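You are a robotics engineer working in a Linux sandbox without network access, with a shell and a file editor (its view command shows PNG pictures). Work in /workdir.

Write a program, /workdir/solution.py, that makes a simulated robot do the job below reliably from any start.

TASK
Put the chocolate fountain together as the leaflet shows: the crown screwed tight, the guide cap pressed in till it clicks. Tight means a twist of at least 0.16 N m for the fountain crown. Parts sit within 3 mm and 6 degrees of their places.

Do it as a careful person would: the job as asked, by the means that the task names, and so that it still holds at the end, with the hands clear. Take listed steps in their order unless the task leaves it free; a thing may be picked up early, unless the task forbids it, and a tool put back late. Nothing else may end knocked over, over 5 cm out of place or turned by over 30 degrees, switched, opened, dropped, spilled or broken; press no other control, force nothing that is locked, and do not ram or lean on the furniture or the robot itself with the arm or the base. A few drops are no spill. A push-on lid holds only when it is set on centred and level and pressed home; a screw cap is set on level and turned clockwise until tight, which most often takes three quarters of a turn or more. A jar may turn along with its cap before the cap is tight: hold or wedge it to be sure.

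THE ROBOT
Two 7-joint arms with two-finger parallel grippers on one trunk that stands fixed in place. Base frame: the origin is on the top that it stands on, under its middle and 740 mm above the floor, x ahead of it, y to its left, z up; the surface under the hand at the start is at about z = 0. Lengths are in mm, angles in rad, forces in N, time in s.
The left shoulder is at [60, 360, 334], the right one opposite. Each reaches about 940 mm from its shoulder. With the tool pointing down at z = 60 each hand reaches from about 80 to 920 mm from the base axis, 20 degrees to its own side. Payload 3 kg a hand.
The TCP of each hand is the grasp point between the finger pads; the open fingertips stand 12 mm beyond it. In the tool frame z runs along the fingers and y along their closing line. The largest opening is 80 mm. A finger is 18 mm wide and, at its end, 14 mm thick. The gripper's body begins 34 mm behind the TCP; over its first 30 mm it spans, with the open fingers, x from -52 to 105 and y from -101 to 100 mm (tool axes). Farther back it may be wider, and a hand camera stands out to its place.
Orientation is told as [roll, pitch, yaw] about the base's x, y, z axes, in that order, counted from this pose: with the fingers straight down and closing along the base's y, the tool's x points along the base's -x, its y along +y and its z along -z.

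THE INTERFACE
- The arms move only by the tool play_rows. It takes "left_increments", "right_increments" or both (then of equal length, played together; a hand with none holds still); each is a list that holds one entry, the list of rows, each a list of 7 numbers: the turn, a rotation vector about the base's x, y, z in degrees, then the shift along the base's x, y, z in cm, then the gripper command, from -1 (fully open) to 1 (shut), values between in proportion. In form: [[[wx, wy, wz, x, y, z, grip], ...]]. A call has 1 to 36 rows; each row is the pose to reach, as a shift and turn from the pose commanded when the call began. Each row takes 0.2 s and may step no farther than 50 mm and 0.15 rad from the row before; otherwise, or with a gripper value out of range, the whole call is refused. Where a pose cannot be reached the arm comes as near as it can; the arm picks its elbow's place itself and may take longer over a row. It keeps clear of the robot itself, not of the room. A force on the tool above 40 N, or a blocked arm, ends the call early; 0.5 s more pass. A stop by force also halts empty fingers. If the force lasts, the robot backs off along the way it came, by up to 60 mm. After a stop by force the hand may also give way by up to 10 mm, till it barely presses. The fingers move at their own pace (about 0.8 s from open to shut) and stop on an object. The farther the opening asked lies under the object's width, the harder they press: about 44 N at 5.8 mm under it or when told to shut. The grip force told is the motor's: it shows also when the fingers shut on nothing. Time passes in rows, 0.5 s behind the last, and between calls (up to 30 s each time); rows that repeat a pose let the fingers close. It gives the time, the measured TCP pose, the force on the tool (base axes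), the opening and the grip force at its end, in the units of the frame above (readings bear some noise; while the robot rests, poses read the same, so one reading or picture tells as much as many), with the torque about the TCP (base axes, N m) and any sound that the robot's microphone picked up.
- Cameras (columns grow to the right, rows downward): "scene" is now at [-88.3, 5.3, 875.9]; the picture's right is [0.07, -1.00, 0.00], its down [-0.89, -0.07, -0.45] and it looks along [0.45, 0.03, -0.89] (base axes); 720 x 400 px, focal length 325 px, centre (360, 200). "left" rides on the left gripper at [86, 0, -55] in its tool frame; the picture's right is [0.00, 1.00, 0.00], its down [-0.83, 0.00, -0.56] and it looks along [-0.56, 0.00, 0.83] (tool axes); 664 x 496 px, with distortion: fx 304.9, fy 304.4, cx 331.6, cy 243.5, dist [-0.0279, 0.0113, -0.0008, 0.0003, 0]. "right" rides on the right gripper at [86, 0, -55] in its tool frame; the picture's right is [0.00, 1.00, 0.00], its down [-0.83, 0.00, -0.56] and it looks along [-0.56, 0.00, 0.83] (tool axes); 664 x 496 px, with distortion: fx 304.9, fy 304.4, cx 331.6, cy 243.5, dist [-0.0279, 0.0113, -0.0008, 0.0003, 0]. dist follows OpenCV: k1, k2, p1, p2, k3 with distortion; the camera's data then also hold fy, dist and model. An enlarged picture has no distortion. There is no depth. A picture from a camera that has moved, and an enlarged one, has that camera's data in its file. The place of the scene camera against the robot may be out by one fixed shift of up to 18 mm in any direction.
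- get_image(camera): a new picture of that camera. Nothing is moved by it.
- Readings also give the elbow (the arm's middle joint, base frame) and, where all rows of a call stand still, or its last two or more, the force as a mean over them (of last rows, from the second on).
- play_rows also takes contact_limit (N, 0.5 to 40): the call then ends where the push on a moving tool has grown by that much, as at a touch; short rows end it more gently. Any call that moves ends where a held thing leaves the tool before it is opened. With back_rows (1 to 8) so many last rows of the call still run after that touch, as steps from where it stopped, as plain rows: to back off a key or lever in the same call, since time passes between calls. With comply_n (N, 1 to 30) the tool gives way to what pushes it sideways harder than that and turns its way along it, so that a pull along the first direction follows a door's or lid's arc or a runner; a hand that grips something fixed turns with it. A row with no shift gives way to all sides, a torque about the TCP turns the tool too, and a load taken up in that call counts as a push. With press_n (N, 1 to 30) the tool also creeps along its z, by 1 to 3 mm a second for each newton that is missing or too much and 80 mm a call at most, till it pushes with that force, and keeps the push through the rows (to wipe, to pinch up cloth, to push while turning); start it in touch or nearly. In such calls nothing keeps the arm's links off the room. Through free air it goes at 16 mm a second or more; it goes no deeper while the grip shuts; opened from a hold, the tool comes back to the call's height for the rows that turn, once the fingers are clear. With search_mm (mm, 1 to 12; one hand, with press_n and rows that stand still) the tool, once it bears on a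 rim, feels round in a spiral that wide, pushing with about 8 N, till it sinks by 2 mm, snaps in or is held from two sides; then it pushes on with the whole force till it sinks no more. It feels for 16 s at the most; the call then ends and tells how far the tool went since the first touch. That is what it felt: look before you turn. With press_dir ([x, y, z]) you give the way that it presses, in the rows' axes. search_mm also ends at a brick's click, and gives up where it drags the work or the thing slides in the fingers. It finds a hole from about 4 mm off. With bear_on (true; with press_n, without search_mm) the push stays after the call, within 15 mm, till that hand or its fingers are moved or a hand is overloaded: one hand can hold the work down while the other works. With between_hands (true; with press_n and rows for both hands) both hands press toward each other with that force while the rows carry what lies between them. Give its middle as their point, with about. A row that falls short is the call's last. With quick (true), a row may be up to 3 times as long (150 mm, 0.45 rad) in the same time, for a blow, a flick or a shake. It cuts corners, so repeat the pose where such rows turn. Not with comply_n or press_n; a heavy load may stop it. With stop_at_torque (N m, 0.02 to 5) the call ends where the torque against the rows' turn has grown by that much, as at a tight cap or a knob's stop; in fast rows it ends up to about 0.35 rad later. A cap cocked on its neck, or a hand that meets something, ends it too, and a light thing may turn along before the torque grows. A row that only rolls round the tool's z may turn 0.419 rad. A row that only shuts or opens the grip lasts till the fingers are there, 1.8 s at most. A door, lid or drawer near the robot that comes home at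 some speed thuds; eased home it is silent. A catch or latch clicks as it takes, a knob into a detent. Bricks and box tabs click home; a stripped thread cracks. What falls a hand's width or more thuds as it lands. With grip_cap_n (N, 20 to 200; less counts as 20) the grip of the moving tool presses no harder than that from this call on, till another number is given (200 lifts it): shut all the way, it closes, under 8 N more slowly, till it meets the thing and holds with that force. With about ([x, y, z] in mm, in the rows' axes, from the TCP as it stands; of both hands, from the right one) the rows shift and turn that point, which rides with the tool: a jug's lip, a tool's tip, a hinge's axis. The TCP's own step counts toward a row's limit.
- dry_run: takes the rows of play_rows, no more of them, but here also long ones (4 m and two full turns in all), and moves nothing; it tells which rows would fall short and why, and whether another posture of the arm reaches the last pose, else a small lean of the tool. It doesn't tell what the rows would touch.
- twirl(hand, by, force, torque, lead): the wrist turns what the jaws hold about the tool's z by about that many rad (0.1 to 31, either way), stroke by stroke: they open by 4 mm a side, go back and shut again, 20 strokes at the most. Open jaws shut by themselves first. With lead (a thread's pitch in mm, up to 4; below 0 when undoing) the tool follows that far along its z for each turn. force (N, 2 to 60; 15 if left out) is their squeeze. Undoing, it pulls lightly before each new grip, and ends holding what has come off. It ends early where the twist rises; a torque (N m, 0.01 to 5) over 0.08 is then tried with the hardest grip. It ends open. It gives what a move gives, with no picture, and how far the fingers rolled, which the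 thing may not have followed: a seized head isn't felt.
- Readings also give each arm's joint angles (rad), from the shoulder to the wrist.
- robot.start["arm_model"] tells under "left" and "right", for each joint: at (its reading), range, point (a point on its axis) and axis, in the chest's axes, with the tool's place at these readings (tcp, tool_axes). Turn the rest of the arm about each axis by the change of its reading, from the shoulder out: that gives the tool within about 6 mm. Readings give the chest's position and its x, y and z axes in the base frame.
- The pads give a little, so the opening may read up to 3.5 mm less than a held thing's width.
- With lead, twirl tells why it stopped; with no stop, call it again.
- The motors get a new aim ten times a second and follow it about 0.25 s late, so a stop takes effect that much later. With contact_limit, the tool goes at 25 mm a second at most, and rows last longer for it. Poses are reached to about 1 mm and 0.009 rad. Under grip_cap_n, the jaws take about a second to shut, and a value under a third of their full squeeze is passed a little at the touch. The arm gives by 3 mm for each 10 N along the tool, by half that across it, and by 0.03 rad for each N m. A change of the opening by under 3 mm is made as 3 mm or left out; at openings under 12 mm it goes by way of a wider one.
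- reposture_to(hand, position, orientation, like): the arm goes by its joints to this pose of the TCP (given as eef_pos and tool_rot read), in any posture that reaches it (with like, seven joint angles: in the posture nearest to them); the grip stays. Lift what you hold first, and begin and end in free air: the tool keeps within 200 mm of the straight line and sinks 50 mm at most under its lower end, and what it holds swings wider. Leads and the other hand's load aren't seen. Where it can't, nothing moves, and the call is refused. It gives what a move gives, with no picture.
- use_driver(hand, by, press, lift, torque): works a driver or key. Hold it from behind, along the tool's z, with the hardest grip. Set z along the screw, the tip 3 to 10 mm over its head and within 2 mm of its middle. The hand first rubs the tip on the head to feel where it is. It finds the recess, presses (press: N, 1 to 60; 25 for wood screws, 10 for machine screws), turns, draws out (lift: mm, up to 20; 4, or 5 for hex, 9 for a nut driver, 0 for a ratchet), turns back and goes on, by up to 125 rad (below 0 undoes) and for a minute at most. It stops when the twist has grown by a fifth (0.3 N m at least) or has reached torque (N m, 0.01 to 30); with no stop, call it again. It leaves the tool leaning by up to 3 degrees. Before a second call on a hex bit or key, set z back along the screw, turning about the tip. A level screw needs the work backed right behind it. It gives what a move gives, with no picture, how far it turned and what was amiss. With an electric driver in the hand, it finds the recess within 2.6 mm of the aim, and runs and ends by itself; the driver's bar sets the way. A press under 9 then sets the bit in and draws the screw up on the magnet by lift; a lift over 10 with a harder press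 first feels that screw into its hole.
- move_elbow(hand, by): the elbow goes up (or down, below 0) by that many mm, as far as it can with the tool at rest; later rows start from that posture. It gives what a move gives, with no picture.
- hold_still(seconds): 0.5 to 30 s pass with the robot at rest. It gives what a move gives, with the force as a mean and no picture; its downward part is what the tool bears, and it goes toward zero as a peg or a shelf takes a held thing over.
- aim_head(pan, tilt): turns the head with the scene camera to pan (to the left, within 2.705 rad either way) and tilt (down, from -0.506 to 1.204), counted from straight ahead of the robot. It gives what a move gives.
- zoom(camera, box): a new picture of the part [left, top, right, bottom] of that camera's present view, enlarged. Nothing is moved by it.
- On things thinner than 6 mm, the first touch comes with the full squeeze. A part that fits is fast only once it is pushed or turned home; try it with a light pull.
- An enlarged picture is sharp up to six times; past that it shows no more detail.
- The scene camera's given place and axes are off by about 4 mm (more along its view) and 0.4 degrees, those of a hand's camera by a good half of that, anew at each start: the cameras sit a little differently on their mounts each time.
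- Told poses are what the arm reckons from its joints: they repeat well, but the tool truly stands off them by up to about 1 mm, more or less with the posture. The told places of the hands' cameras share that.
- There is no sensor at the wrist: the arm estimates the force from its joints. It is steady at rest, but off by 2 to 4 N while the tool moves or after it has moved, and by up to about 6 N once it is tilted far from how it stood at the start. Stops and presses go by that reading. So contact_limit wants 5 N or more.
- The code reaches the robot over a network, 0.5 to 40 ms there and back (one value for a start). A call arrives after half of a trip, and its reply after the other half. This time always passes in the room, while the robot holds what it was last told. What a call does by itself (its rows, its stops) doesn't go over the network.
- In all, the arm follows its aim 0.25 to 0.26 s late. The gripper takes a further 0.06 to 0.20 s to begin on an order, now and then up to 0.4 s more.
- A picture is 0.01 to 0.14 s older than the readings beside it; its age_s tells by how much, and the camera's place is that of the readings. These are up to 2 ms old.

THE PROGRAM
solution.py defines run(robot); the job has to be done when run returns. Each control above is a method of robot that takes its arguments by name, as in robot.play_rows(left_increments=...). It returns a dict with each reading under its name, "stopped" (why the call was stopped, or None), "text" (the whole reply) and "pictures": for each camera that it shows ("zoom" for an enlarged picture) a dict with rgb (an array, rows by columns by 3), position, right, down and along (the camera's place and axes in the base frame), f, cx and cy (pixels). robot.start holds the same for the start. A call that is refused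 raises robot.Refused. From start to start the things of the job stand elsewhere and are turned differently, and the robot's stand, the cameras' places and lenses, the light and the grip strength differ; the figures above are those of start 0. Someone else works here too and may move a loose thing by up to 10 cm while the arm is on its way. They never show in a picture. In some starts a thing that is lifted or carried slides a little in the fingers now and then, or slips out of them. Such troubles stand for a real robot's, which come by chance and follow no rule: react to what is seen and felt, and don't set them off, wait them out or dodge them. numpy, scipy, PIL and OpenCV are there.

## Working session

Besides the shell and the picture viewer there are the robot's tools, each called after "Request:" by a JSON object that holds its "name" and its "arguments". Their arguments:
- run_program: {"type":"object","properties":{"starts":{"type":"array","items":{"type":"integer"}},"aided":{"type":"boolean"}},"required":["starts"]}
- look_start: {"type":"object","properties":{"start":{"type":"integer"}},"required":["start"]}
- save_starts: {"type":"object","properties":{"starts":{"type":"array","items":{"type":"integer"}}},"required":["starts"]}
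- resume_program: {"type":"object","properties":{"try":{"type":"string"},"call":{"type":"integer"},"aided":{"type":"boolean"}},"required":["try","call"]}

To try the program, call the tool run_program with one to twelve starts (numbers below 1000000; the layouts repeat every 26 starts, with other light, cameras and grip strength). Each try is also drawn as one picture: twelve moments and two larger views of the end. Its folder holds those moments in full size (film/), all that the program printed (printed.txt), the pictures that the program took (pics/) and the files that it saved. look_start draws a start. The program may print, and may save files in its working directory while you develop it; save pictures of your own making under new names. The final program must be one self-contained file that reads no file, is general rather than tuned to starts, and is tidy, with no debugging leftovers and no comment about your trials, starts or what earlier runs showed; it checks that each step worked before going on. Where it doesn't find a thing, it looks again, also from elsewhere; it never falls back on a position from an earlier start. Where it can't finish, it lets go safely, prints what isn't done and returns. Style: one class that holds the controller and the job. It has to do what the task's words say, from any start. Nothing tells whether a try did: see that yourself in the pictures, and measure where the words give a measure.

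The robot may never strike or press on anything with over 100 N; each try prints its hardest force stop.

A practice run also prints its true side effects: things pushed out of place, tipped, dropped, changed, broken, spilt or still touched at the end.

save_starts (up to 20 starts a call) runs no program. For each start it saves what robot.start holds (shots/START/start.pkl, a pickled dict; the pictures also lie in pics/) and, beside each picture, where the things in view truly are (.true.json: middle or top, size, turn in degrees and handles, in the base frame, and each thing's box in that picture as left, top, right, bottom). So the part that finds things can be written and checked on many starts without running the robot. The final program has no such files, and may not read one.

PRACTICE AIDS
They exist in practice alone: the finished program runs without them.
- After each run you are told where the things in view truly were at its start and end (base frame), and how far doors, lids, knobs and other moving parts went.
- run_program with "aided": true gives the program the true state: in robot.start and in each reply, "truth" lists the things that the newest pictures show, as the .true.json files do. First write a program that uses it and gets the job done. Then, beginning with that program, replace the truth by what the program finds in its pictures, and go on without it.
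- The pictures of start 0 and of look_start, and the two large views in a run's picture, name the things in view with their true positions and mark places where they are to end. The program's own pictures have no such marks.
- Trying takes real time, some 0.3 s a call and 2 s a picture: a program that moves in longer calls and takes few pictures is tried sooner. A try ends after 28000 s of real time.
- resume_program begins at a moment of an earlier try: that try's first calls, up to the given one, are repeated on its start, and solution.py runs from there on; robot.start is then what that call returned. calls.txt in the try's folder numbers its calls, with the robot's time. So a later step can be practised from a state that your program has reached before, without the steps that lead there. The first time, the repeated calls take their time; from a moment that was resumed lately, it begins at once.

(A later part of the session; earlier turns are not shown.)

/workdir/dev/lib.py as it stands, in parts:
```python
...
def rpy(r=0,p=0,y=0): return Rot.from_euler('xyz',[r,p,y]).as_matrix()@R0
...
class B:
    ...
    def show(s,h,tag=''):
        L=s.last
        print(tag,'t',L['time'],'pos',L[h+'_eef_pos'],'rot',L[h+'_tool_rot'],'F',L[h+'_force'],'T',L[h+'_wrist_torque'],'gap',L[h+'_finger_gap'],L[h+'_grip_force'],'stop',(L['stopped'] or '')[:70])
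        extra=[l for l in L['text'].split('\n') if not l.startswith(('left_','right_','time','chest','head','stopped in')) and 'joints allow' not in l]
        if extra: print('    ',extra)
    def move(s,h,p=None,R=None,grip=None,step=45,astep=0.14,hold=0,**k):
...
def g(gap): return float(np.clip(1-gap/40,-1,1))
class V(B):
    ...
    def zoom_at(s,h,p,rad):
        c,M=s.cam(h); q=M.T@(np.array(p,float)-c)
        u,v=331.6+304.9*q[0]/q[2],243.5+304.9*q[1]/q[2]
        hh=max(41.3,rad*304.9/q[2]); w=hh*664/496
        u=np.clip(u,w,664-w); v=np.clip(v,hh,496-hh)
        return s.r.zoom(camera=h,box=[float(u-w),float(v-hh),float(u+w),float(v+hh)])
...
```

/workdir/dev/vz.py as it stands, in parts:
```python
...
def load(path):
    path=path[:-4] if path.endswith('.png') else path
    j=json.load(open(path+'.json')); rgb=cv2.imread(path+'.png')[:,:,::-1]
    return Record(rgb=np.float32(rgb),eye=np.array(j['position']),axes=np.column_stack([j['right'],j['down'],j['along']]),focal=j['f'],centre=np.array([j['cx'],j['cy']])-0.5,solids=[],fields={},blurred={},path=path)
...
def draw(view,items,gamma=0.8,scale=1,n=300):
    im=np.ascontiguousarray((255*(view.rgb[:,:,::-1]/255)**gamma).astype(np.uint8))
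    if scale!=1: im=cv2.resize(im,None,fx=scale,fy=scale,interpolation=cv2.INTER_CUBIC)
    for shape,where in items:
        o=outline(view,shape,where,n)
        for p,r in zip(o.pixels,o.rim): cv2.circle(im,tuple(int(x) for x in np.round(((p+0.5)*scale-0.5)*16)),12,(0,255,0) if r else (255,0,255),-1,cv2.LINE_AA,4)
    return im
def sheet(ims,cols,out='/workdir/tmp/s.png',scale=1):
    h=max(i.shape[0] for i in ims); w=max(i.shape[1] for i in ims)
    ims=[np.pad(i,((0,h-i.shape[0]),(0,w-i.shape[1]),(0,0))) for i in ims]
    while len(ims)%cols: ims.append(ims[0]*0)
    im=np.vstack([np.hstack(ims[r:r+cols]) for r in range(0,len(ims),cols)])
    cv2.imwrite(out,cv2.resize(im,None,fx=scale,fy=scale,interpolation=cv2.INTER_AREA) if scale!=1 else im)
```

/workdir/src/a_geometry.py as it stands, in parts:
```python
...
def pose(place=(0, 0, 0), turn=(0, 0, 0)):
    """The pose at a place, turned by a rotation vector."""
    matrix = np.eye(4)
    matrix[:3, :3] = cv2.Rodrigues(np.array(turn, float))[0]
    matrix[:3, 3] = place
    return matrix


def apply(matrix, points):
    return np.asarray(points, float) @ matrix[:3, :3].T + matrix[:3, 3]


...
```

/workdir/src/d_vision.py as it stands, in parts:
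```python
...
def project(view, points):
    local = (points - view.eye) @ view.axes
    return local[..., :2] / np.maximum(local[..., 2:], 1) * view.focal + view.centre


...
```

```bash
cd /workdir; cat src/d_vision.py; cat dev/vz.py; cat dev/lib.py
```

```text
# ---------------------------------------------------------------- seeing

def hidden(shape, points, eye):
    """Which points (in the shape's frame) the shape hides from the eye."""
    ray = eye - points
    (r0, z0, r1, z1), (nr, nz) = shape.faces.T, shape.normals.T
    level = nr * r0 + nz * z0 - nz * points[:, 2:]
    slope = nz * ray[:, 2:]
    pp, pr, rr = ((a[:, :2] * b[:, :2]).sum(1, keepdims=True) for a, b in ((points, points), (points, ray), (ray, ray)))
    a, b, c = nr ** 2 * rr - slope ** 2, nr ** 2 * pr + level * slope, nr ** 2 * pp - level ** 2
    root = np.sqrt(np.maximum(b * b - a * c, 0))
    t = (np.stack([root, -root]) - b) / np.where(abs(a) < 1e-9, 1e-9, a)
    r = np.sqrt(np.maximum(pp + 2 * pr * t + rr * t * t, 0)) - r0
    z = points[:, 2:] + ray[:, 2:] * t - z0
    share = (r * (r1 - r0) + z * (z1 - z0)) / ((r1 - r0) ** 2 + (z1 - z0) ** 2)
    behind = ((t > 0) & (t < 1) & (share >= 0) & (share <= 1) & (abs(nr * r + nz * z) < 0.01)).any((0, 2))
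    if shape.flight:
        radius, _, foot, top, pitch, thickness = shape.flight
        x, y, z = (points + unit(ray) * np.arange(1, 40, 1.2)[:, None, None]).T
        under = (top - z + np.arctan2(y, x) * pitch / (2 * np.pi)) % pitch
        behind |= ((np.hypot(x, y) < radius) & (under < thickness) & (z + under > foot) & (z + under < top)).any(1)
    return behind


def flanks(shape, eye):
    """Edge samples where the line of sight grazes the turned faces."""
    rows = [np.zeros((0, 13))]
    for (r0, z0, r1, z1), (nr, nz) in zip(shape.faces, shape.normals):
        cosine = (r0 - nz * (eye[2] - z0) / nr) / (np.hypot(*eye[:2]) + 1e-6) if nr > 0.01 else 2
        if abs(cosine) < 1:
            for out in round_about_z(heading(eye) + np.arccos(cosine) * np.array([1, -1]))[0]:
                normal, toward = nr * out + nz * Z, 0.01 * unit(eye - r0 * out - z0 * Z)
                rows.append(straight_edge(r0 * out + z0 * Z, r1 * out + z1 * Z, normal + toward, normal - toward))
    return np.vstack(rows)


def project(view, points):
    local = (points - view.eye) @ view.axes
    return local[..., :2] / np.maximum(local[..., 2:], 1) * view.focal + view.centre


def in_picture(view, pixels, margin=4):
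    return ((pixels > margin) & (pixels < np.array(view.rgb.shape[1::-1]) - 1 - margin)).all(-1)


def outline(view, shape, where, count, cropped=True):
    """About so many visible edge samples of a shape: points, pixels, outward normals, weights."""
    eye = apply(np.linalg.inv(where), view.eye)
    rows = np.vstack([shape.edges, flanks(shape, eye)])
    first, second = (((eye - rows[:, :3]) * rows[:, k:k + 3]).sum(1) > 0 for k in (6, 9))
    rows = np.column_stack([rows, first != second])[(first != second) | (first & (rows[:, 12] > 0))]
    if cropped:
        rows = rows[in_picture(view, project(view, apply(where, rows[:, :3])))]
    rows = rows[np.unique(np.linspace(0, len(rows), 2 * count, endpoint=False).astype(int))] if len(rows) else rows
    outward = unit(rows[:, 6:9] + rows[:, 9:12])
    lifted = apply(where, rows[:, :3] + 0.2 * outward)
    free = np.ones(len(rows), bool)
    for solid, at in [(shape, where)] + (view.solids if cropped else []):
        inverse = np.linalg.inv(at)
        free[free] = ~hidden(solid, apply(inverse, lifted[free]), apply(inverse, view.eye))
    rows, points = rows[free], apply(where, rows[free, :3])
    pixels = project(view, points)
    normals = unit(project(view, apply(where, rows[:, :3] + 0.1 * rows[:, 3:6])) - pixels)[:, ::-1] * (1, -1)
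    normals *= np.where(((project(view, lifted[free]) - pixels) * normals).sum(1) < 0, -1, 1)[:, None]
    return Record(points=points, pixels=pixels, normals=normals, rim=rows[:, 13] > 0,
                  weights=np.where(rows[:, 13] > 0, 1.0, shape.creases))


def edge_field(view, shrink):
    """Per pixel of a reduced picture: twice the direction across the edge there, as a complex number."""
    shrink = max(1, int(round(shrink)))
    if shrink not in view.fields:
        size = np.array(view.rgb.shape[1::-1]) // shrink
        small = cv2.resize(view.rgb[:size[1] * shrink, :size[0] * shrink], tuple(size), interpolation=cv2.INTER_AREA)
        small = cv2.GaussianBlur(small, (0, 0), 0.7)
        dx, dy = (cv2.Sobel(small, cv2.CV_32F, *order, scale=1 / 8) for order in ((1, 0), (0, 1)))
        xx, yy, xy = ((a * b).sum(2) for a, b in ((dx, dx), (dy, dy), (dx, dy)))
        field = (xx - yy + 2j * xy) / (xx + yy + EDGE_FLOOR ** 2)
        view.fields[shrink] = np.pad(field[1:-1, 1:-1], 1).astype(np.complex64)
    return view.fields[shrink], shrink


def scan(view, shape, where, shifts, step, count=70, cropped=True):
    """How well (-1 to 1) the outline matches the picture for each shift of a pose."""
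    seen = outline(view, shape, where, count, cropped)
    if len(seen.points) < 10:
        return np.zeros(len(shifts))
    field, shrink = edge_field(view, 0.6 * step * view.focal / np.linalg.norm(seen.points.mean(0) - view.eye))
    points, shifts = (np.float32(p @ view.axes) for p in (seen.points - view.eye, shifts))
    scale = np.float32(view.focal / shrink) / np.maximum(points[:, 2] + shifts[:, 2:], 1)
    column, row = (np.clip((points[:, k] + shifts[:, k:k + 1]) * scale + np.float32((view.centre[k] + 0.5) / shrink),
                           0, field.shape[1 - k] - 1).astype(np.int32) for k in (0, 1))
    wanted = np.complex64((seen.normals @ (1, -1j)) ** 2 * seen.weights / seen.weights.sum())
    return (field.ravel()[row * field.shape[1] + column] @ wanted).real


def nearest_edges(view, seen, reach):
    """For each sample: how many pixels along its normal the likeliest edge lies, and how clear it is."""
    blur = 1 if reach < 8 else 2 if reach < 20 else 3
    if blur not in view.blurred:
        view.blurred[blur] = cv2.GaussianBlur(view.rgb, (0, 0), 0.7 * blur)
    stride = 0.5 * blur
    offsets = np.arange(-int(reach / stride) - 2, int(reach / stride) + 3) * stride
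    sideways = np.array([-3, -1, 1, 3])[:, None, None, None] * (seen.normals[:, None, ::-1] * (1, -1))
    spots = np.float32(seen.pixels[:, None] + offsets[:, None] * seen.normals[:, None] + sideways)
    colours = cv2.remap(view.blurred[blur], spots.reshape(-1, len(offsets), 2), None, cv2.INTER_CUBIC,
                        borderMode=cv2.BORDER_REPLICATE).reshape(4, -1, len(offsets), 3).mean(0)
    contrast = np.linalg.norm(colours[:, 2:] - colours[:, :-2], axis=2)
    before, peak, after = contrast[:, :-2], contrast[:, 1:-1], contrast[:, 2:]
    offsets = offsets[2:-2] + stride * np.clip((after - before) / np.maximum(4 * peak - 2 * before - 2 * after, 1e-6), -1, 1)
    clear = (peak >= before) * (peak > after) * peak ** 2 / (peak ** 2 + EDGE_FLOOR ** 2)
    best = np.argmax(clear * peak ** 0.3 * np.exp(-(offsets / reach) ** 2), axis=1)[:, None]
    return np.take_along_axis(offsets, best, 1)[:, 0], np.take_along_axis(clear, best, 1)[:, 0]


def refine(views, shape, where, doubt, reach=2.0):
    """Pulls a pose onto the edges. The doubt of the start is (sideways, height, tilt, yaw)."""
    start, pivot = where, (0, 0, shape.height / 2)
    stiffness = np.diag(np.array(doubt, float)[[0, 0, 1, 2, 2, 3]] ** -2)
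    for width in np.geomspace(reach, 0.3, 6).repeat(2):
        centre, axes = apply(where, pivot), where[:3, :3]
        normal = stiffness.copy()
        pull = stiffness @ np.hstack([(apply(start, pivot) - centre) @ axes, turn_between(where, start) @ axes])
        hits = total = 0
        for view in views:
            seen = outline(view, shape, where, 220)
            if len(seen.points) < 10:
                continue
            local = (seen.points - view.eye) @ view.axes
            pixel = np.median(local[:, 2]) / view.focal
            offsets, clear = nearest_edges(view, seen, max(2.0, 1.5 * width / pixel))
            slant = -(seen.normals * local[:, :2]).sum(1, keepdims=True) / local[:, 2:]
            across = np.hstack([seen.normals, slant]) @ view.axes.T * (view.focal * pixel / local[:, 2:])
            rates = np.hstack([across @ axes, np.cross(seen.points - centre, across) @ axes])
            errors, spread = offsets * pixel, max(0.5 * width, 0.8 * pixel)
            weights = seen.weights * clear / (1 + (errors / spread) ** 2) ** 2 * 40 / seen.weights.sum() / spread ** 2
            normal += rates.T @ (rates * weights[:, None])
            pull += rates.T @ (errors * weights)
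            hits += seen.weights @ (clear * (abs(errors) < max(0.3, 1.2 * pixel)))
            total += seen.weights.sum()
        step = np.linalg.solve(normal, pull)
        where = moved(where, axes @ step[:3], axes @ step[3:], centre)
    return Record(pose=where, match=hits / max(total, 30))

import json,glob,sys,time
exec(open('/workdir/src/a_geometry.py').read()+open('/workdir/src/b_shapes.py').read()+open('/workdir/src/c_parts.py').read()+open('/workdir/src/d_vision.py').read())
def load(path):
    path=path[:-4] if path.endswith('.png') else path
    j=json.load(open(path+'.json')); rgb=cv2.imread(path+'.png')[:,:,::-1]
    return Record(rgb=np.float32(rgb),eye=np.array(j['position']),axes=np.column_stack([j['right'],j['down'],j['along']]),focal=j['f'],centre=np.array([j['cx'],j['cy']])-0.5,solids=[],fields={},blurred={},path=path)
def truth(s):
    T={}
    for f in glob.glob(f'/workdir/shots/{s%26}/pics/*.true.json'):
        j=json.load(open(f)); L=j if isinstance(j,list) else j['things']
        for t in L: T[(t['name'],tuple(t['centre']))]=t
    return list(T.values())
NAMES={'base':BASE,'coupling':COUPLING,'auger':AUGER,'tube':TUBE,'large':LARGE,'middle':MIDDLE,'small':SMALL,'spacer':SPACER,'crown':CROWN,'cap':CAP}
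def draw(view,items,gamma=0.8,scale=1,n=300):
    im=np.ascontiguousarray((255*(view.rgb[:,:,::-1]/255)**gamma).astype(np.uint8))
    if scale!=1: im=cv2.resize(im,None,fx=scale,fy=scale,interpolation=cv2.INTER_CUBIC)
    for shape,where in items:
        o=outline(view,shape,where,n)
        for p,r in zip(o.pixels,o.rim): cv2.circle(im,tuple(int(x) for x in np.round(((p+0.5)*scale-0.5)*16)),12,(0,255,0) if r else (255,0,255),-1,cv2.LINE_AA,4)
    return im
def sheet(ims,cols,out='/workdir/tmp/s.png',scale=1):
    h=max(i.shape[0] for i in ims); w=max(i.shape[1] for i in ims)
    ims=[np.pad(i,((0,h-i.shape[0]),(0,w-i.shape[1]),(0,0))) for i in ims]
    while len(ims)%cols: ims.append(ims[0]*0)
    im=np.vstack([np.hstack(ims[r:r+cols]) for r in range(0,len(ims),cols)])
    cv2.imwrite(out,cv2.resize(im,None,fx=scale,fy=scale,interpolation=cv2.INTER_AREA) if scale!=1 else im)
import numpy as np, cv2, json
from scipy.spatial.transform import Rotation as Rot
R0=np.diag([-1.,1,-1])
def rpy(r=0,p=0,y=0): return Rot.from_euler('xyz',[r,p,y]).as_matrix()@R0
CAM=np.array([86.,0,-55]); ALONG=np.array([-0.5623,0,0.8270])
class B:
    def __init__(s,robot):
        s.r=robot; s.last=dict(robot.start); s.grip={'left':-1,'right':-1}
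        for h in s.grip:
            if h+'_finger_gap' in s.last and s.last[h+'_grip_force']>5: s.grip[h]=1
    def pos(s,h): return np.array(s.last[h+'_eef_pos'],float)
    def rot(s,h): return rpy(*s.last[h+'_tool_rot'])
    def call(s,name,**k):
        r=getattr(s.r,name)(**k); s.last.update(r); return r
    def show(s,h,tag=''):
        L=s.last
        print(tag,'t',L['time'],'pos',L[h+'_eef_pos'],'rot',L[h+'_tool_rot'],'F',L[h+'_force'],'T',L[h+'_wrist_torque'],'gap',L[h+'_finger_gap'],L[h+'_grip_force'],'stop',(L['stopped'] or '')[:70])
        extra=[l for l in L['text'].split('\n') if not l.startswith(('left_','right_','time','chest','head','stopped in')) and 'joints allow' not in l]
        if extra: print('    ',extra)
    def move(s,h,p=None,R=None,grip=None,step=45,astep=0.14,hold=0,**k):
        p0,Rr=s.pos(h),s.rot(h)
        p=p0 if p is None else np.array(p,float); R=Rr if R is None else R
        if grip is not None: s.grip[h]=grip
        w=Rot.from_matrix(R@Rr.T).as_rotvec(); d=p-p0
        n=int(max(1,np.ceil(np.linalg.norm(d)/step),np.ceil(np.linalg.norm(w)/astep)))
        if n+hold>36:
            s.move(h,p0+d/2,Rot.from_rotvec(w/2).as_matrix()@Rr,step=step,astep=astep,**k)
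            return s.move(h,p,R,step=step,astep=astep,hold=hold,**k)
        rows=[[*np.degrees(w*i/n),*(d*i/n/10),s.grip[h]] for i in range(1,n+1)]
        rows+=[rows[-1]]*hold
        return s.call('play_rows',**{h+'_increments':[[[float(x) for x in r] for r in rows]]},**k)
    def rel(s,h,d,w=(0,0,0),grip=None,n=1,hold=0,**k):
        if grip is not None: s.grip[h]=grip
        d=np.array(d,float);w=np.array(w,float)
        rows=[[*np.degrees(w*i/n),*(d*i/n/10),s.grip[h]] for i in range(1,n+1)]
        rows+=[rows[-1]]*hold
        return s.call('play_rows',**{h+'_increments':[[[float(x) for x in r] for r in rows]]},**k)
    def look(s,h,target,R,dist):
        p=np.array(target,float)-R@ALONG*dist-R@CAM
        return s.move(h,p,R)
def g(gap): return float(np.clip(1-gap/40,-1,1))
class V(B):
    def __init__(s,robot):
        B.__init__(s,robot); s.mount={}
        for h in ('left','right'):
            s.mount[h]=(CAM,np.array([[0,1,0],[-0.827,0,-0.5623],[-0.5623,0,0.827]]).T)
    def cam(s,h):
        R=s.rot(h); t,M=s.mount[h]
        return s.pos(h)+R@t,R@M
    def zoom_at(s,h,p,rad):
        c,M=s.cam(h); q=M.T@(np.array(p,float)-c)
        u,v=331.6+304.9*q[0]/q[2],243.5+304.9*q[1]/q[2]
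        hh=max(41.3,rad*304.9/q[2]); w=hh*664/496
        u=np.clip(u,w,664-w); v=np.clip(v,hh,496-hh)
        return s.r.zoom(camera=h,box=[float(u-w),float(v-hh),float(u+w),float(v+hh)])
    def goto(s,h,p,R,z=300):
        q=s.pos(h)
        s.move(h,[q[0],q[1],max(z,q[2])]); s.move(h,[p[0],p[1],max(z,p[2])],R); s.move(h,p,R)
    def view(s,h,target,R,elev,dist,az=0):
        d=np.array([-np.cos(elev)*np.cos(az),-np.cos(elev)*np.sin(az),np.sin(elev)])*dist
        s.goto(h,np.array(target)+d-R@CAM,R)
    def tr(s,r,name):
        for t in r.get('truth',[]):
            if name in t['name']: print('   TRUTH',t['name'],t['centre'],'yaw',t['yaw'],'tilt',t['tilt'],t['foot_top_z'])
    def exact(s,h,p,R):
        s.move(h,p,R,step=25,hold=1)
        for i in range(2):
            if np.linalg.norm(s.pos(h)-p)>0.35: s.move(h,p,R,hold=1)
```

```bash
cd /workdir; cat dev/aid.py; cat dev/t5.py; cat dev/t6.py; cat dev/lay2.py; python3 dev/lay2.py | head -80
```

```text
class A(V):
    def things(s):
        out={}
        for c in ('scene','left','right'):
            for t in s.r.get_image(camera=c)['truth']: out[(t['name'],tuple(t['centre']))]=t
        return list(out.values())
    def find(s,name,low=True):
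        T=s.things(); s.T=T
        return [t for t in T if name in t['name'] and (t['foot_top_z'][0]<20 or not low)][0]
    def yaw_for(s,t,z,cands):
        best=None
        for y in cands:
            R=rpy(0,0,y); pts=np.array([[x,yy,0] for x in(-32,0,32) for yy in np.linspace(-100,100,9)]+[[105,0,0],[70,0,0]])@R.T+[*t['centre'][:2],0]
            c=min([np.linalg.norm(pts[:,:2]-o['centre'][:2],axis=1).min()-o['size'][0]/2 for o in s.T if o is not t and o['size'][0]<200 and o['foot_top_z'][1]>z+30]+[25])-3*abs(y)
            if best is None or c>best[0]: best=(c,y)
        return best[1]
    def pick(s,h,name,dz,gap,cands=np.linspace(-1,1,9)):
        o='left' if h=='right' else 'right'
        s.move(o,[*s.pos(o)[:2],max(330,s.pos(o)[2])]); s.move(o,[450,350 if o=='left' else -350,330],rpy())
        t=s.find(name); z=12+dz; y=s.yaw_for(t,z,cands); R=rpy(0,0,y); p=t['centre'][:2]
        s.grip[h]=g(gap); s.goto(h,[*p,z+50],R,z=300)
        t2=[u for u in s.r.get_image(camera=h)['truth'] if name in u['name'] and np.hypot(*np.subtract(u['centre'][:2],p))<3]
        if not t2: print('MOVED',name); s.move(h,[*p,300]); return s.pick(h,name,dz,gap,cands)
        s.exact(h,[*p,z],R); s.rel(h,[0,0,0],grip=1); s.show(h,name); return t,y
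    def stack(s):
        T=s.r.get_image(camera='scene')['truth']
        print('      ',sorted([(t['centre'][2],t['name'][-9:],t['yaw'],t['tilt']) for t in T if t['centre'][2]>50 and t['size'][0]<200]))
exec(open('/workdir/dev/vz.py').read())
LF={26:(284,-295,140),41:(213,-80,88),40:(223,208,52),31:(217,-1,84),35:(207,-36,91),43:(210,-62,92),45:(210,-76,91),47:(306,-308,146),49:(185,-52,85),51:(219,-91,85)}
for s in LF:
    T=truth(s); v=load(f'/workdir/runs/020_start{s}/pics/005_scene')
    B=[t for t in T if 'board' in t['name']][0]
    for sh,c,yaws,tr in ((BOARD,(480,0,0),np.arange(0,180,1.5),(*B['centre'][:2],B['yaw'])),(LEAFLET,(300,0,0),np.arange(0,360,3),LF[s])):
        t0=time.time(); G=grid(400,7); R=[]
        for y in yaws:
            sc=scan(v,sh,pose(c,Z*np.radians(y)),G,7,50,False); i=sc.argmax(); R.append((sc[i],*(G[i]+c)[:2],y))
        R.sort(reverse=True); b=R[0]
        second=[r for r in R if np.hypot(r[1]-b[1],r[2]-b[2])>40 or abs(r[3]-b[3])>10][0]
        print(s,sh.name,np.round(b,2),'true',tr,'2nd',np.round(second,2),'%.1fs'%(time.time()-t0))
exec(open('/workdir/dev/vz.py').read())
def cands(V,sh,stances,centres,reach,step):
    out=[]; G=grid(reach,step)
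    for c in centres:
        px=[project(v,c+Z*sh.height/2) for v in V]; v=V[np.argmin([np.max(abs(p/[360,200]-1)) for p in px])]
        for st in stances:
            P=moved(st,c); sc=scan(v,sh,P,G,step,60,False)
            for k in range(2):
                i=sc.argmax(); out.append((sc[i],moved(P,G[i]),v)); sc[np.linalg.norm(G-G[i],axis=1)<25]=-1
    return sorted(out,key=lambda r:-r[0])
for s in map(int,sys.argv[1:]):
    T=truth(s); V=[load(f) for f in sorted(glob.glob(f'/workdir/runs/020_start{s}/pics/*zoom.png'))]
    B=[t for t in T if 'board' in t['name']][0]; BP=pose([*B['centre'][:2],12],Z*np.radians(B['yaw']))
    cs=grid(600,80)+BP[:3,3]; L=apply(np.linalg.inv(BP),cs); cs=cs[(abs(L[:,0])<490)&(abs(L[:,1])<230)]
    line=[]; t0=time.time()
    for n,sh in NAMES.items():
        st=[pose(turn=Z*a) for a in np.arange(0,6.28,0.79)] if n=='auger' else [pose()]
        C=cands(V,sh,st,cs,40,2.5)[:12]
        C=[(r.match,sc,r.pose) for sc,P,v in C for r in [refine([v],sh,P,(5,2,0.01,0.3),3)]]
        tt=[t for t in T if n in t['name']]
        def who(P):
            d=[(np.linalg.norm(P[:2,3]-t['centre'][:2]),t['name']) for t in T if t['size'][0]<200]; d=min(d); return d[1].split()[-1 if 'tier' not in d[1] else 0][:3] if d[0]<70 else '-'
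        ok=[[c for c in C if np.linalg.norm(c[2][:2,3]-t['centre'][:2])<28] for t in tt]
        bad=[c for c in C if all(np.linalg.norm(c[2][:2,3]-t['centre'][:2])>=28 for t in tt)]
        line.append('%s %s|%s'%(n[:3],','.join('%.2f/%.2f'%(o[0][1],o[0][0])+('T' if t['tilt'] else '') if o else 'none'+('T' if t['tilt'] else '') for o,t in zip(ok,tt)),'%.2f/%.2f %s'%(bad[0][1],max(b[0] for b in bad),who(bad[0][2])) if bad else ''))
    print(s,'%.0fs'%(time.time()-t0),'  '.join(line))
import json,pickle,numpy as np
ab={'fountain base':'base','drive coupling':'coup','white auger':'aug','riser tube':'tube','large tier':'L','middle tier':'M','small tier':'S','black spacer':'sp','fountain crown':'crown','guide cap':'cap','fountain board':'BOARD','fountain leaflet':'leaf'}
for s in range(26):
    T={}
    for c in ['scene','left','right']:
        for t in json.load(open(f'shots/{s}/pics/000_{c}.true.json'))['things']:
            T[(t['name'],tuple(t['centre']))]=t
    print(s,' '.join('%s(%d,%d%s%s)'%(ab.get(t['name'],t['name']),t['centre'][0],t['centre'][1],',y%d'%t['yaw'] if ab.get(t['name']) in('BOARD','leaf') else '',',TILT%d'%t['tilt'] if t['tilt'] else ('' if t['foot_top_z'][0]==12 or ab.get(t['name']) in('BOARD','leaf') else ',Z%d'%t['foot_top_z'][0])) for t in T.values()))
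0 base(441,-29) coup(553,68) aug(539,-213) tube(670,-193) L(135,162) sp(667,-367,TILT32) M(278,42) sp(473,-197) S(401,148) crown(300,205) cap(260,257) BOARD(448,-22,y135) leaf(284,-295,y140)
1 base(442,-70) coup(617,-57) aug(431,-259) tube(386,-368) L(432,296) sp(554,-379) M(435,106) sp(629,-321) S(623,90) crown(561,192) cap(555,283) BOARD(506,-60,y89)
2 base(448,-23) coup(639,-58) aug(435,-230) tube(379,-304) L(413,276) sp(588,-384) M(440,129) sp(453,-156) S(641,59) crown(560,235) cap(572,305) BOARD(505,-30,y90) leaf(227,-82,y90)
3 base(475,-59) coup(604,-58) aug(444,-244) tube(408,-317) L(437,256) sp(624,-183) M(400,124) sp(442,-408) S(618,97) crown(538,217) cap(536,288) BOARD(509,-42,y91) leaf(193,-37,y86)
4 base(495,-30) coup(555,-165) aug(435,-230) tube(465,-390) L(424,319) sp(629,-183) M(430,135) sp(388,-192) S(589,156) crown(560,235) cap(547,334) BOARD(505,-30,y90) leaf(221,-65,y90)
5 base(501,-14) coup(627,-123) aug(446,-216) tube(434,-388) L(424,342) sp(417,-260) M(654,111) sp(377,-89) S(664,247,TILT18) crown(561,265) cap(464,182) BOARD(511,-14,y91) leaf(217,-1,y84)
6 base(504,-29) coup(621,-73) aug(441,-228) tube(498,-214) L(453,329) sp(384,-28) M(441,137) sp(592,-380) S(646,188) crown(557,173) cap(559,316) BOARD(514,-29,y89) leaf(194,-25,y83)
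7 base(499,-25) coup(642,24) aug(443,-226) tube(657,-122) L(410,310) sp(586,-178) M(431,138) sp(577,-256) S(647,237) crown(541,224) cap(564,291) BOARD(509,-25,y91)
8 base(474,-49) coup(641,-63) aug(434,-228) tube(612,-232) L(434,307) sp(475,-297) M(431,137) sp(589,-368) S(644,79) crown(562,237) cap(558,302) BOARD(505,-28,y90)
9 base(437,-47) coup(578,-154) aug(435,-230) tube(473,-333) L(408,344,TILT1) sp(617,-249) M(654,229) sp(490,-429,TILT32) S(408,119) crown(545,250) cap(545,315) BOARD(505,-30,y90) leaf(207,-36,y91)
10 base(463,-37) coup(625,-106) aug(426,-243) tube(378,-429) L(417,326) sp(629,-244) M(399,142) sp(554,-187) S(620,78) crown(565,197) cap(554,313) BOARD(497,-44,y90)
11 base(431,-103) coup(638,-101) aug(435,-230) tube(614,-196) L(440,270) sp(577,-410) M(460,114) sp(391,-384) S(624,318) crown(566,219) cap(545,315) BOARD(505,-30,y90) leaf(200,54,y95)
12 base(507,-9) coup(637,24) aug(431,-226) tube(455,-384) L(413,309) sp(379,-390) M(428,139) sp(543,-393) S(586,-174) crown(548,223) cap(568,343) BOARD(502,-26,y90)
13 base(466,-115) coup(602,-61) aug(451,-254) tube(557,-339) L(422,299) sp(605,-421) M(431,107) sp(667,-88) S(584,100) crown(572,212) cap(547,307) BOARD(519,-53,y90) leaf(242,-103,y88)
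14 base(400,-18) coup(351,-131) aug(216,-117) tube(74,-170) L(603,308) sp(288,-336) M(470,145) sp(202,-349) S(593,-41) crown(633,124) cap(573,74) BOARD(407,-25,y45)
15 base(640,-267,TILT6) coup(619,-112) aug(430,-226) tube(389,-368) L(466,342) sp(558,-423,TILT31) M(393,132) sp(473,-153) S(624,70) crown(522,161) cap(562,296) BOARD(497,-25,y91) leaf(213,-80,y88)
16 base(493,38) coup(633,-38) aug(428,-160) tube(502,-245) L(415,377) sp(606,-139) M(652,353) sp(608,-289) S(631,211) crown(540,295) cap(539,379) BOARD(503,38,y89) leaf(199,-18,y98)
17 base(490,-17) coup(605,-64) aug(428,-217) tube(384,-342) L(438,283) sp(422,-135) M(637,369,TILT10) sp(609,-369) S(633,122) crown(558,247) cap(490,188) BOARD(500,-17,y89) leaf(210,-62,y92)
18 base(457,-81) coup(604,-33) aug(435,-230) tube(403,-341) L(448,321) sp(480,-219) M(430,135) sp(613,-208) S(641,62) crown(520,178) cap(558,345) BOARD(505,-30,y90) leaf(218,-47,y93)
19 base(629,122) coup(598,-137) aug(438,-205) tube(627,-236) L(446,343) sp(603,-376) M(487,-42) sp(363,-356) S(675,-52,TILT16) crown(575,256) cap(562,337) BOARD(513,-7,y89) leaf(210,-76,y91)
20 base(495,-30) coup(608,-60) aug(435,-230) tube(640,-257) L(443,336) sp(481,-391) M(430,135) sp(595,-330) S(606,160) crown(509,225) cap(569,294) BOARD(505,-30,y90) leaf(188,-41,y91)
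21 base(435,-7) coup(573,49) aug(549,-202) tube(683,-41) L(146,176) sp(785,-186) M(282,47) sp(521,-273) S(417,226) crown(300,210) cap(317,141) BOARD(453,-13,y136) leaf(306,-308,y146)
22 base(440,-112) coup(629,-69) aug(434,-233) tube(496,-343) L(408,313) sp(590,57) M(422,132) sp(627,-204) S(480,25) crown(561,163) cap(563,312) BOARD(500,-32,y91) leaf(203,-82,y88)
23 base(441,-97) coup(606,-156) aug(440,-229) tube(496,-300) L(455,324) sp(667,-209,TILT35) M(392,105) sp(436,-403) S(523,96) crown(559,238) cap(561,334) BOARD(507,-28,y91)
24 base(467,-82) coup(614,-77) aug(432,-273) tube(382,-408) L(408,278) sp(575,-403) M(430,92) sp(566,-225) S(623,56) crown(564,156) cap(524,228) BOARD(503,-73,y90) leaf(190,-46,y84)
25 base(495,-84) coup(630,-170) aug(446,-236) tube(446,-385) L(428,279) sp(510,-274) M(675,158,TILT14) sp(630,-380) S(457,136) crown(557,257) cap(547,332) BOARD(516,-36,y90) leaf(218,-91,y85)
```

View /workdir/start0/pics/000_scene.png

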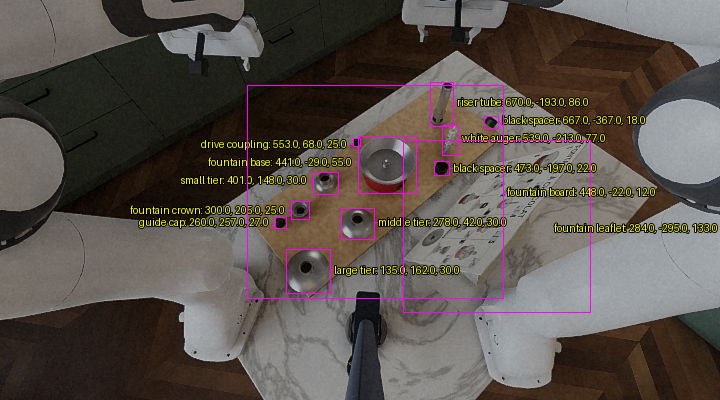

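```bash
cd /workdir; python3 - <<'E'
import pickle,numpy as np
for s in (0,7,15):
    d=pickle.load(open(f'shots/{s}/start.pkl','rb'))
    if s==0: print(d.keys()); print(d['arm_model']['left'])
    m=d['arm_model']; print(s,d['chest position'] if 'chest position' in d else None,[ (j['point']) for j in m['right']['joints'][:2]] if 'joints' in m['right'] else m['right'].keys())
E
cat > dev/e15.py <<'E'
def run(robot):
    s=V(robot)
    s.move('right',[500,-150,400],rpy(0,0,0))
    s.move('left',[450,330,380],rpy(0,0,-1.57))
    s.move('left',[500,200,400],rpy(0,-0.95,-1.57)); s.show('left')
    s.zoom_at('left',[500,-150,470],170)
    s.move('right',[500,-150,400],rpy(0,0,1.57)); s.show('right')
    s.zoom_at('left',[500,-150,470],170)
    s.move('right',[500,-150,400],rpy(0,0,1.57),grip=g(30),hold=5)
    s.move('left',[500,130,250],rpy(0,-1.5,-1.57)); s.show('left')
    s.zoom_at('left',[500,-150,440],150)
    print(robot.dry_run(left_increments=[[[0,0,0,60,0,0,-1]]]))
E
cat dev/lib.py dev/e15.py > solution.py; ls runs/020_start41; grep -i -A3 base runs/020_start41/*.txt | head -20
```

```text
dict_keys(['stopped', 'text', 'time', 'left_eef_pos', 'left_tool_rot', 'left_force', 'left_wrist_torque', 'left_finger_gap', 'left_grip_force', 'left_joint angles', 'left_elbow', 'right_eef_pos', 'right_tool_rot', 'right_force', 'right_wrist_torque', 'right_finger_gap', 'right_grip_force', 'right_joint angles', 'right_elbow', 'chest position', 'chest axes', 'head pan, tilt', 'pictures', 'arm_model'])
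{'at': [0.01309, -0.33249, -0.00314, 2.38482, -0.0014, 1.08996, 0.0103], 'range': [[-2.86234, 2.86234], [-1.72788, 1.72788], [-2.86234, 2.86234], [0.10472, 3.03687], [-2.86234, 2.86234], [-0.57596, 3.12414], [-3.64774, 2.07694]], 'point': [[60.0, 360.0, 0.0], [60.0, 360.0, 0.0], [-43.1, 361.3, 298.7], [34.8, 360.6, 325.7], [413.4, 356.6, 220.9], [413.4, 356.6, 220.9], [501.3, 355.7, 113.9]], 'axis': [[0.0, 0.0, -1.0], [0.0131, 0.9999, 0.0], [0.3264, -0.0043, -0.9452], [0.0101, 0.9999, -0.001], [-0.8863, 0.0095, 0.4631], [0.0108, 0.9999, 0.0003], [0.0007, -0.0003, 1.0]], 'slides': [False, False, False, False, False, False, False], 'tcp': [501.2, 355.7, 13.9], 'tool_axes': [[-1.0, 0.0005, 0.0007], [0.0005, 1.0, 0.0003], [-0.0007, 0.0003, -1.0]]}
0 [0.0, 0.2, 334.1] dict_keys(['at', 'range', 'point', 'axis', 'slides', 'tcp', 'tool_axes'])
7 [-0.0, 0.1, 333.9] dict_keys(['at', 'range', 'point', 'axis', 'slides', 'tcp', 'tool_axes'])
15 [-0.0, 0.0, 334.0] dict_keys(['at', 'range', 'point', 'axis', 'slides', 'tcp', 'tool_axes'])
calls.txt
film
film.png
pics
printed.txt
solution.py
```

Request:
{"name": "run_program", "arguments": {"starts": [41]}}

```text
start 41: the program ran to its end; ended at 12 s after 10 calls; force stops 0; side effects: none; picture: runs/021_start41/film.png
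truly, at the start (base frame, mm): fountain base middle [640.0, -268.0, 52.0], turned -177.0 degrees; drive coupling middle [619.0, -113.0, 25.0], turned 99.0 degrees; white auger middle [430.0, -226.0, 77.0], turned 91.0 degrees; riser tube middle [389.0, -368.0, 86.0], turned -33.0 degrees; large tier middle [466.0, 342.0, 30.0], turned 93.0 degrees; black spacer middle [558.0, -424.0, 18.0], turned -76.0 degrees; middle tier middle [393.0, 132.0, 30.0], turned -85.0 degrees; black spacer middle [473.0, -153.0, 22.0], turned -3.0 degrees; small tier middle [624.0, 69.0, 30.0], turned 163.0 degrees; fountain crown middle [522.0, 161.0, 25.0], turned 81.0 degrees; guide cap middle [562.0, 296.0, 27.0], turned -161.0 degrees; fountain board middle [497.0, -25.0, 12.0], turned 91.0 degrees; fountain leaflet middle [213.0, -80.0, 133.0], turned 88.0 degrees
truly, at the end (base frame, mm): fountain base middle [640.0, -268.0, 52.0], turned -177.0 degrees; drive coupling middle [619.0, -113.0, 25.0], turned 99.0 degrees; white auger middle [430.0, -226.0, 77.0], turned 91.0 degrees; riser tube middle [389.0, -368.0, 86.0], turned -33.0 degrees; large tier middle [466.0, 342.0, 30.0], turned 93.0 degrees; black spacer middle [558.0, -424.0, 18.0], turned -76.0 degrees; middle tier middle [393.0, 132.0, 30.0], turned -85.0 degrees; black spacer middle [473.0, -153.0, 22.0], turned -3.0 degrees; small tier middle [624.0, 69.0, 30.0], turned 163.0 degrees; fountain crown middle [522.0, 161.0, 25.0], turned 81.0 degrees; guide cap middle [562.0, 296.0, 27.0], turned -161.0 degrees; fountain board middle [497.0, -25.0, 12.0], turned 91.0 degrees; fountain leaflet middle [213.0, -80.0, 133.0], turned 88.0 degrees
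 t 6.0 pos [500.5, 199.3, 400.8] rot [-0.005, -0.948, -1.566] F [0.2, 1.3, -0.1] T [0.08, 0.03, 0.02] gap 79.9 0.1 stop 
 t 8.9 pos [500.0, -149.7, 399.8] rot [0.002, 0.002, 1.571] F [0.1, 0.8, -1.0] T [-0.12, -0.11, -0.02] gap 79.9 0.1 stop 
 t 11.9 pos [500.4, 130.9, 249.5] rot [0.021, -1.503, -1.59] F [-0.2, 2.9, 1.5] T [0.24, 0.0, -0.06] gap 79.9 0.1 stop 
{'stopped': None, 'text': 'left hand would fall short: row 1 (row 1: the arm is stretched; short by 237.0 mm and 0.0 rad; no clear posture reaches the last pose from here)', 'left hand would fall short': 'row 1 (row 1: the arm is stretched; short by 237.0 mm and 0.0 rad; no clear posture reaches the last pose from here)', 'pictures': {}}
```

```bash
cd /workdir; ls runs/021_start41/pics; cat > tmp/h.py <<'E'
exec(open('/workdir/dev/vz.py').read())
fs=sorted(glob.glob('/workdir/runs/021_start41/pics/*zoom.png'))
ims=[]
for f,yaw in zip(fs,(0,1.571,1.571)):
    v=load(f); im=draw(v,[])
    T=pose((500,-150,400),Z*yaw)@np.diag([-1,1,-1,1.])
    # grid in the tool plane facing the camera
    ax=X if yaw==0 else Y
    for a in range(-100,121,20):
        p=project(v,apply(T,[a*ax+Z*12,a*ax-Z*200])); cv2.line(im,tuple(p[0].astype(int)),tuple(p[1].astype(int)),(0,255,255) if a==0 else (0,200,0),1); cv2.putText(im,str(a),tuple(p[0].astype(int)+(-12,14)),0,0.35,(0,0,255))
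    for z in (0,34,64,100,140,200):
        p=project(v,apply(T,[-100*ax-Z*z,120*ax-Z*z])); cv2.line(im,tuple(p[0].astype(int)),tuple(p[1].astype(int)),(0,200,0),1); cv2.putText(im,str(z),tuple(p[0].astype(int)),0,0.35,(0,0,255))
    ims.append(im)
sheet([ims[0],ims[2]],2)
E
python3 tmp/h.py
```

```text
000_left.json
000_left.png
000_right.json
000_right.png
000_scene.json
000_scene.png
005_zoom.json
005_zoom.png
007_zoom.json
007_zoom.png
011_zoom.json
011_zoom.png
```

View /workdir/tmp/s.png

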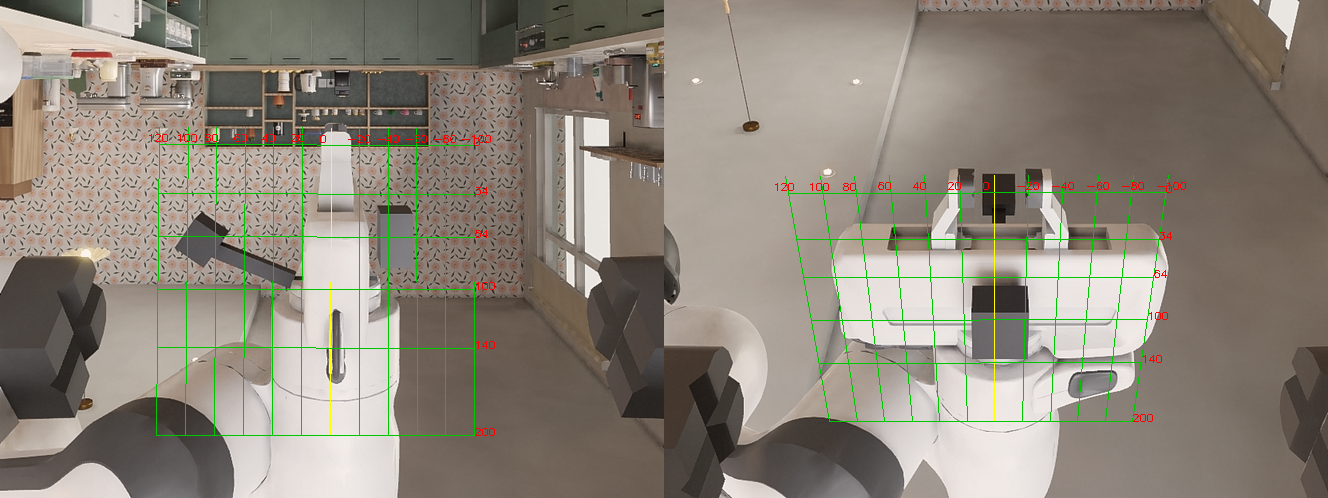

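```bash
cd /workdir
python3 dev/t5.py; cat runs/020_start41/solution.py | tail -22
```

```text
26 board [  0.71 452.   -28.   135.  ] true (448.0, -22.0, 135.0) 2nd [ 4.30e-01  6.34e+02 -1.12e+02  1.38e+02] 1.3s
26 leaflet [  0.46 328.   175.   135.  ] true (284, -295, 140) 2nd [  0.41 335.   196.    87.  ] 1.2s
41 board [  0.74 501.   -21.    91.5 ] true (497.0, -25.0, 91.0) 2nd [   0.52  487.   -238.     87.  ] 1.1s
41 leaflet [  0.65 216.   -77.    87.  ] true (213, -80, 88) 2nd [  0.47 258.     7.    93.  ] 1.1s
40 board [  0.72 417.   -28.    45.  ] true (407.0, -25.0, 45.0) 2nd [4.80e-01 6.13e+02 3.99e+02 1.35e+02] 1.2s
40 leaflet [  0.54 237.   203.    51.  ] true (223, 208, 52) 2nd [   0.41  391.   -133.     45.  ] 1.2s
31 board [  0.75 515.    -7.    91.5 ] true (511.0, -14.0, 91.0) 2nd [ 4.80e-01  5.71e+02 -2.24e+02  8.70e+01] 1.1s
31 leaflet [  0.57 223.     7.    84.  ] true (217, -1, 84) 2nd [  0.43 272.     7.    90.  ] 1.1s
35 board [  0.78 494.   -35.    90.  ] true (505.0, -30.0, 90.0) 2nd [ 4.60e-01  5.01e+02 -2.38e+02  9.45e+01] 1.2s
35 leaflet [  0.68 202.   -42.    90.  ] true (207, -36, 91) 2nd [  0.42 223.   -28.   102.  ] 1.2s
43 board [  0.77 494.   -28.    90.  ] true (500.0, -17.0, 89.0) 2nd [ 3.70e-01  5.50e+02 -2.80e+01  7.95e+01] 1.1s
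43 leaflet [  0.63 202.   -70.    90.  ] true (210, -62, 92) 2nd [  0.4 216.  -56.  102. ] 1.1s
45 board [  0.71 529.   -21.    88.5 ] true (513.0, -7.0, 89.0) 2nd [ 3.90e-01  4.59e+02 -2.80e+01  9.90e+01] 1.3s
45 leaflet [  0.59 216.   -84.    90.  ] true (210, -76, 91) 2nd [  0.41 237.   -77.   102.  ] 1.2s
47 board [6.300e-01 6.970e+02 2.660e+02 1.335e+02] true (453.0, -13.0, 136.0) 2nd [  0.63 452.    -7.   135.  ] 1.1s
47 leaflet [   0.55  314.   -315.    147.  ] true (306, -308, 146) 2nd [3.80e-01 4.75e+02 4.90e+01 1.35e+02] 1.1s
49 board [  0.73 515.   -35.    90.  ] true (507.0, -28.0, 91.0) 2nd [ 4.40e-01  5.08e+02 -2.45e+02  8.70e+01] 1.3s
49 leaflet [  0.62 188.   -56.    84.  ] true (185, -52, 85) 2nd [  0.44 272.   -56.    90.  ] 1.3s
51 board [  0.8 515.  -42.   90. ] true (516.0, -36.0, 90.0) 2nd [3.60e-01 7.67e+02 1.75e+02 9.90e+01] 1.1s
51 leaflet [  0.54 216.   -98.    84.  ] true (219, -91, 85) 2nd [  0.43 258.   -91.    96.  ] 1.1s
        print('      ',sorted([(t['centre'][2],t['name'][-9:],t['yaw'],t['tilt']) for t in T if t['centre'][2]>50 and t['size'][0]<200]))
def run(robot):
    b=A(robot); T={}
    def keep(r):
        for t in r['truth']: T[t['name']+str(t['centre'])]=t
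    def park(h):
        sg=1 if h=='left' else -1
        b.move(h,[400,sg*480,350],rpy())
    park('left'); park('right')
    b.call('aim_head',pan=0.0,tilt=1.05)
    keep(robot.get_image(camera='scene'))
    for y in (70,185):
        for x in (145,335):
            robot.zoom(camera='scene',box=[x,y,x+240,y+133.33])
    B=[t for t in T.values() if 'board' in t['name']][0]; a=np.radians(B['yaw']); u=np.array([np.cos(a),np.sin(a)])
    for h,sg in (('left',1),('right',-1)):
        p=np.array(B['centre'][:2])+u*sg*200; R=rpy(0,0,a-np.pi/2)@Rot.from_euler('y',0.45).as_matrix()
        b.move(h,np.array([*(p-np.array([u[1],-u[0]])*60),430])-R@CAM,R); b.show(h)
        keep(robot.get_image(camera=h))
        robot.zoom(camera=h,box=[132,60,532,359])
        park(h)
    json.dump(list(T.values()),open('truth.json','w'))
```

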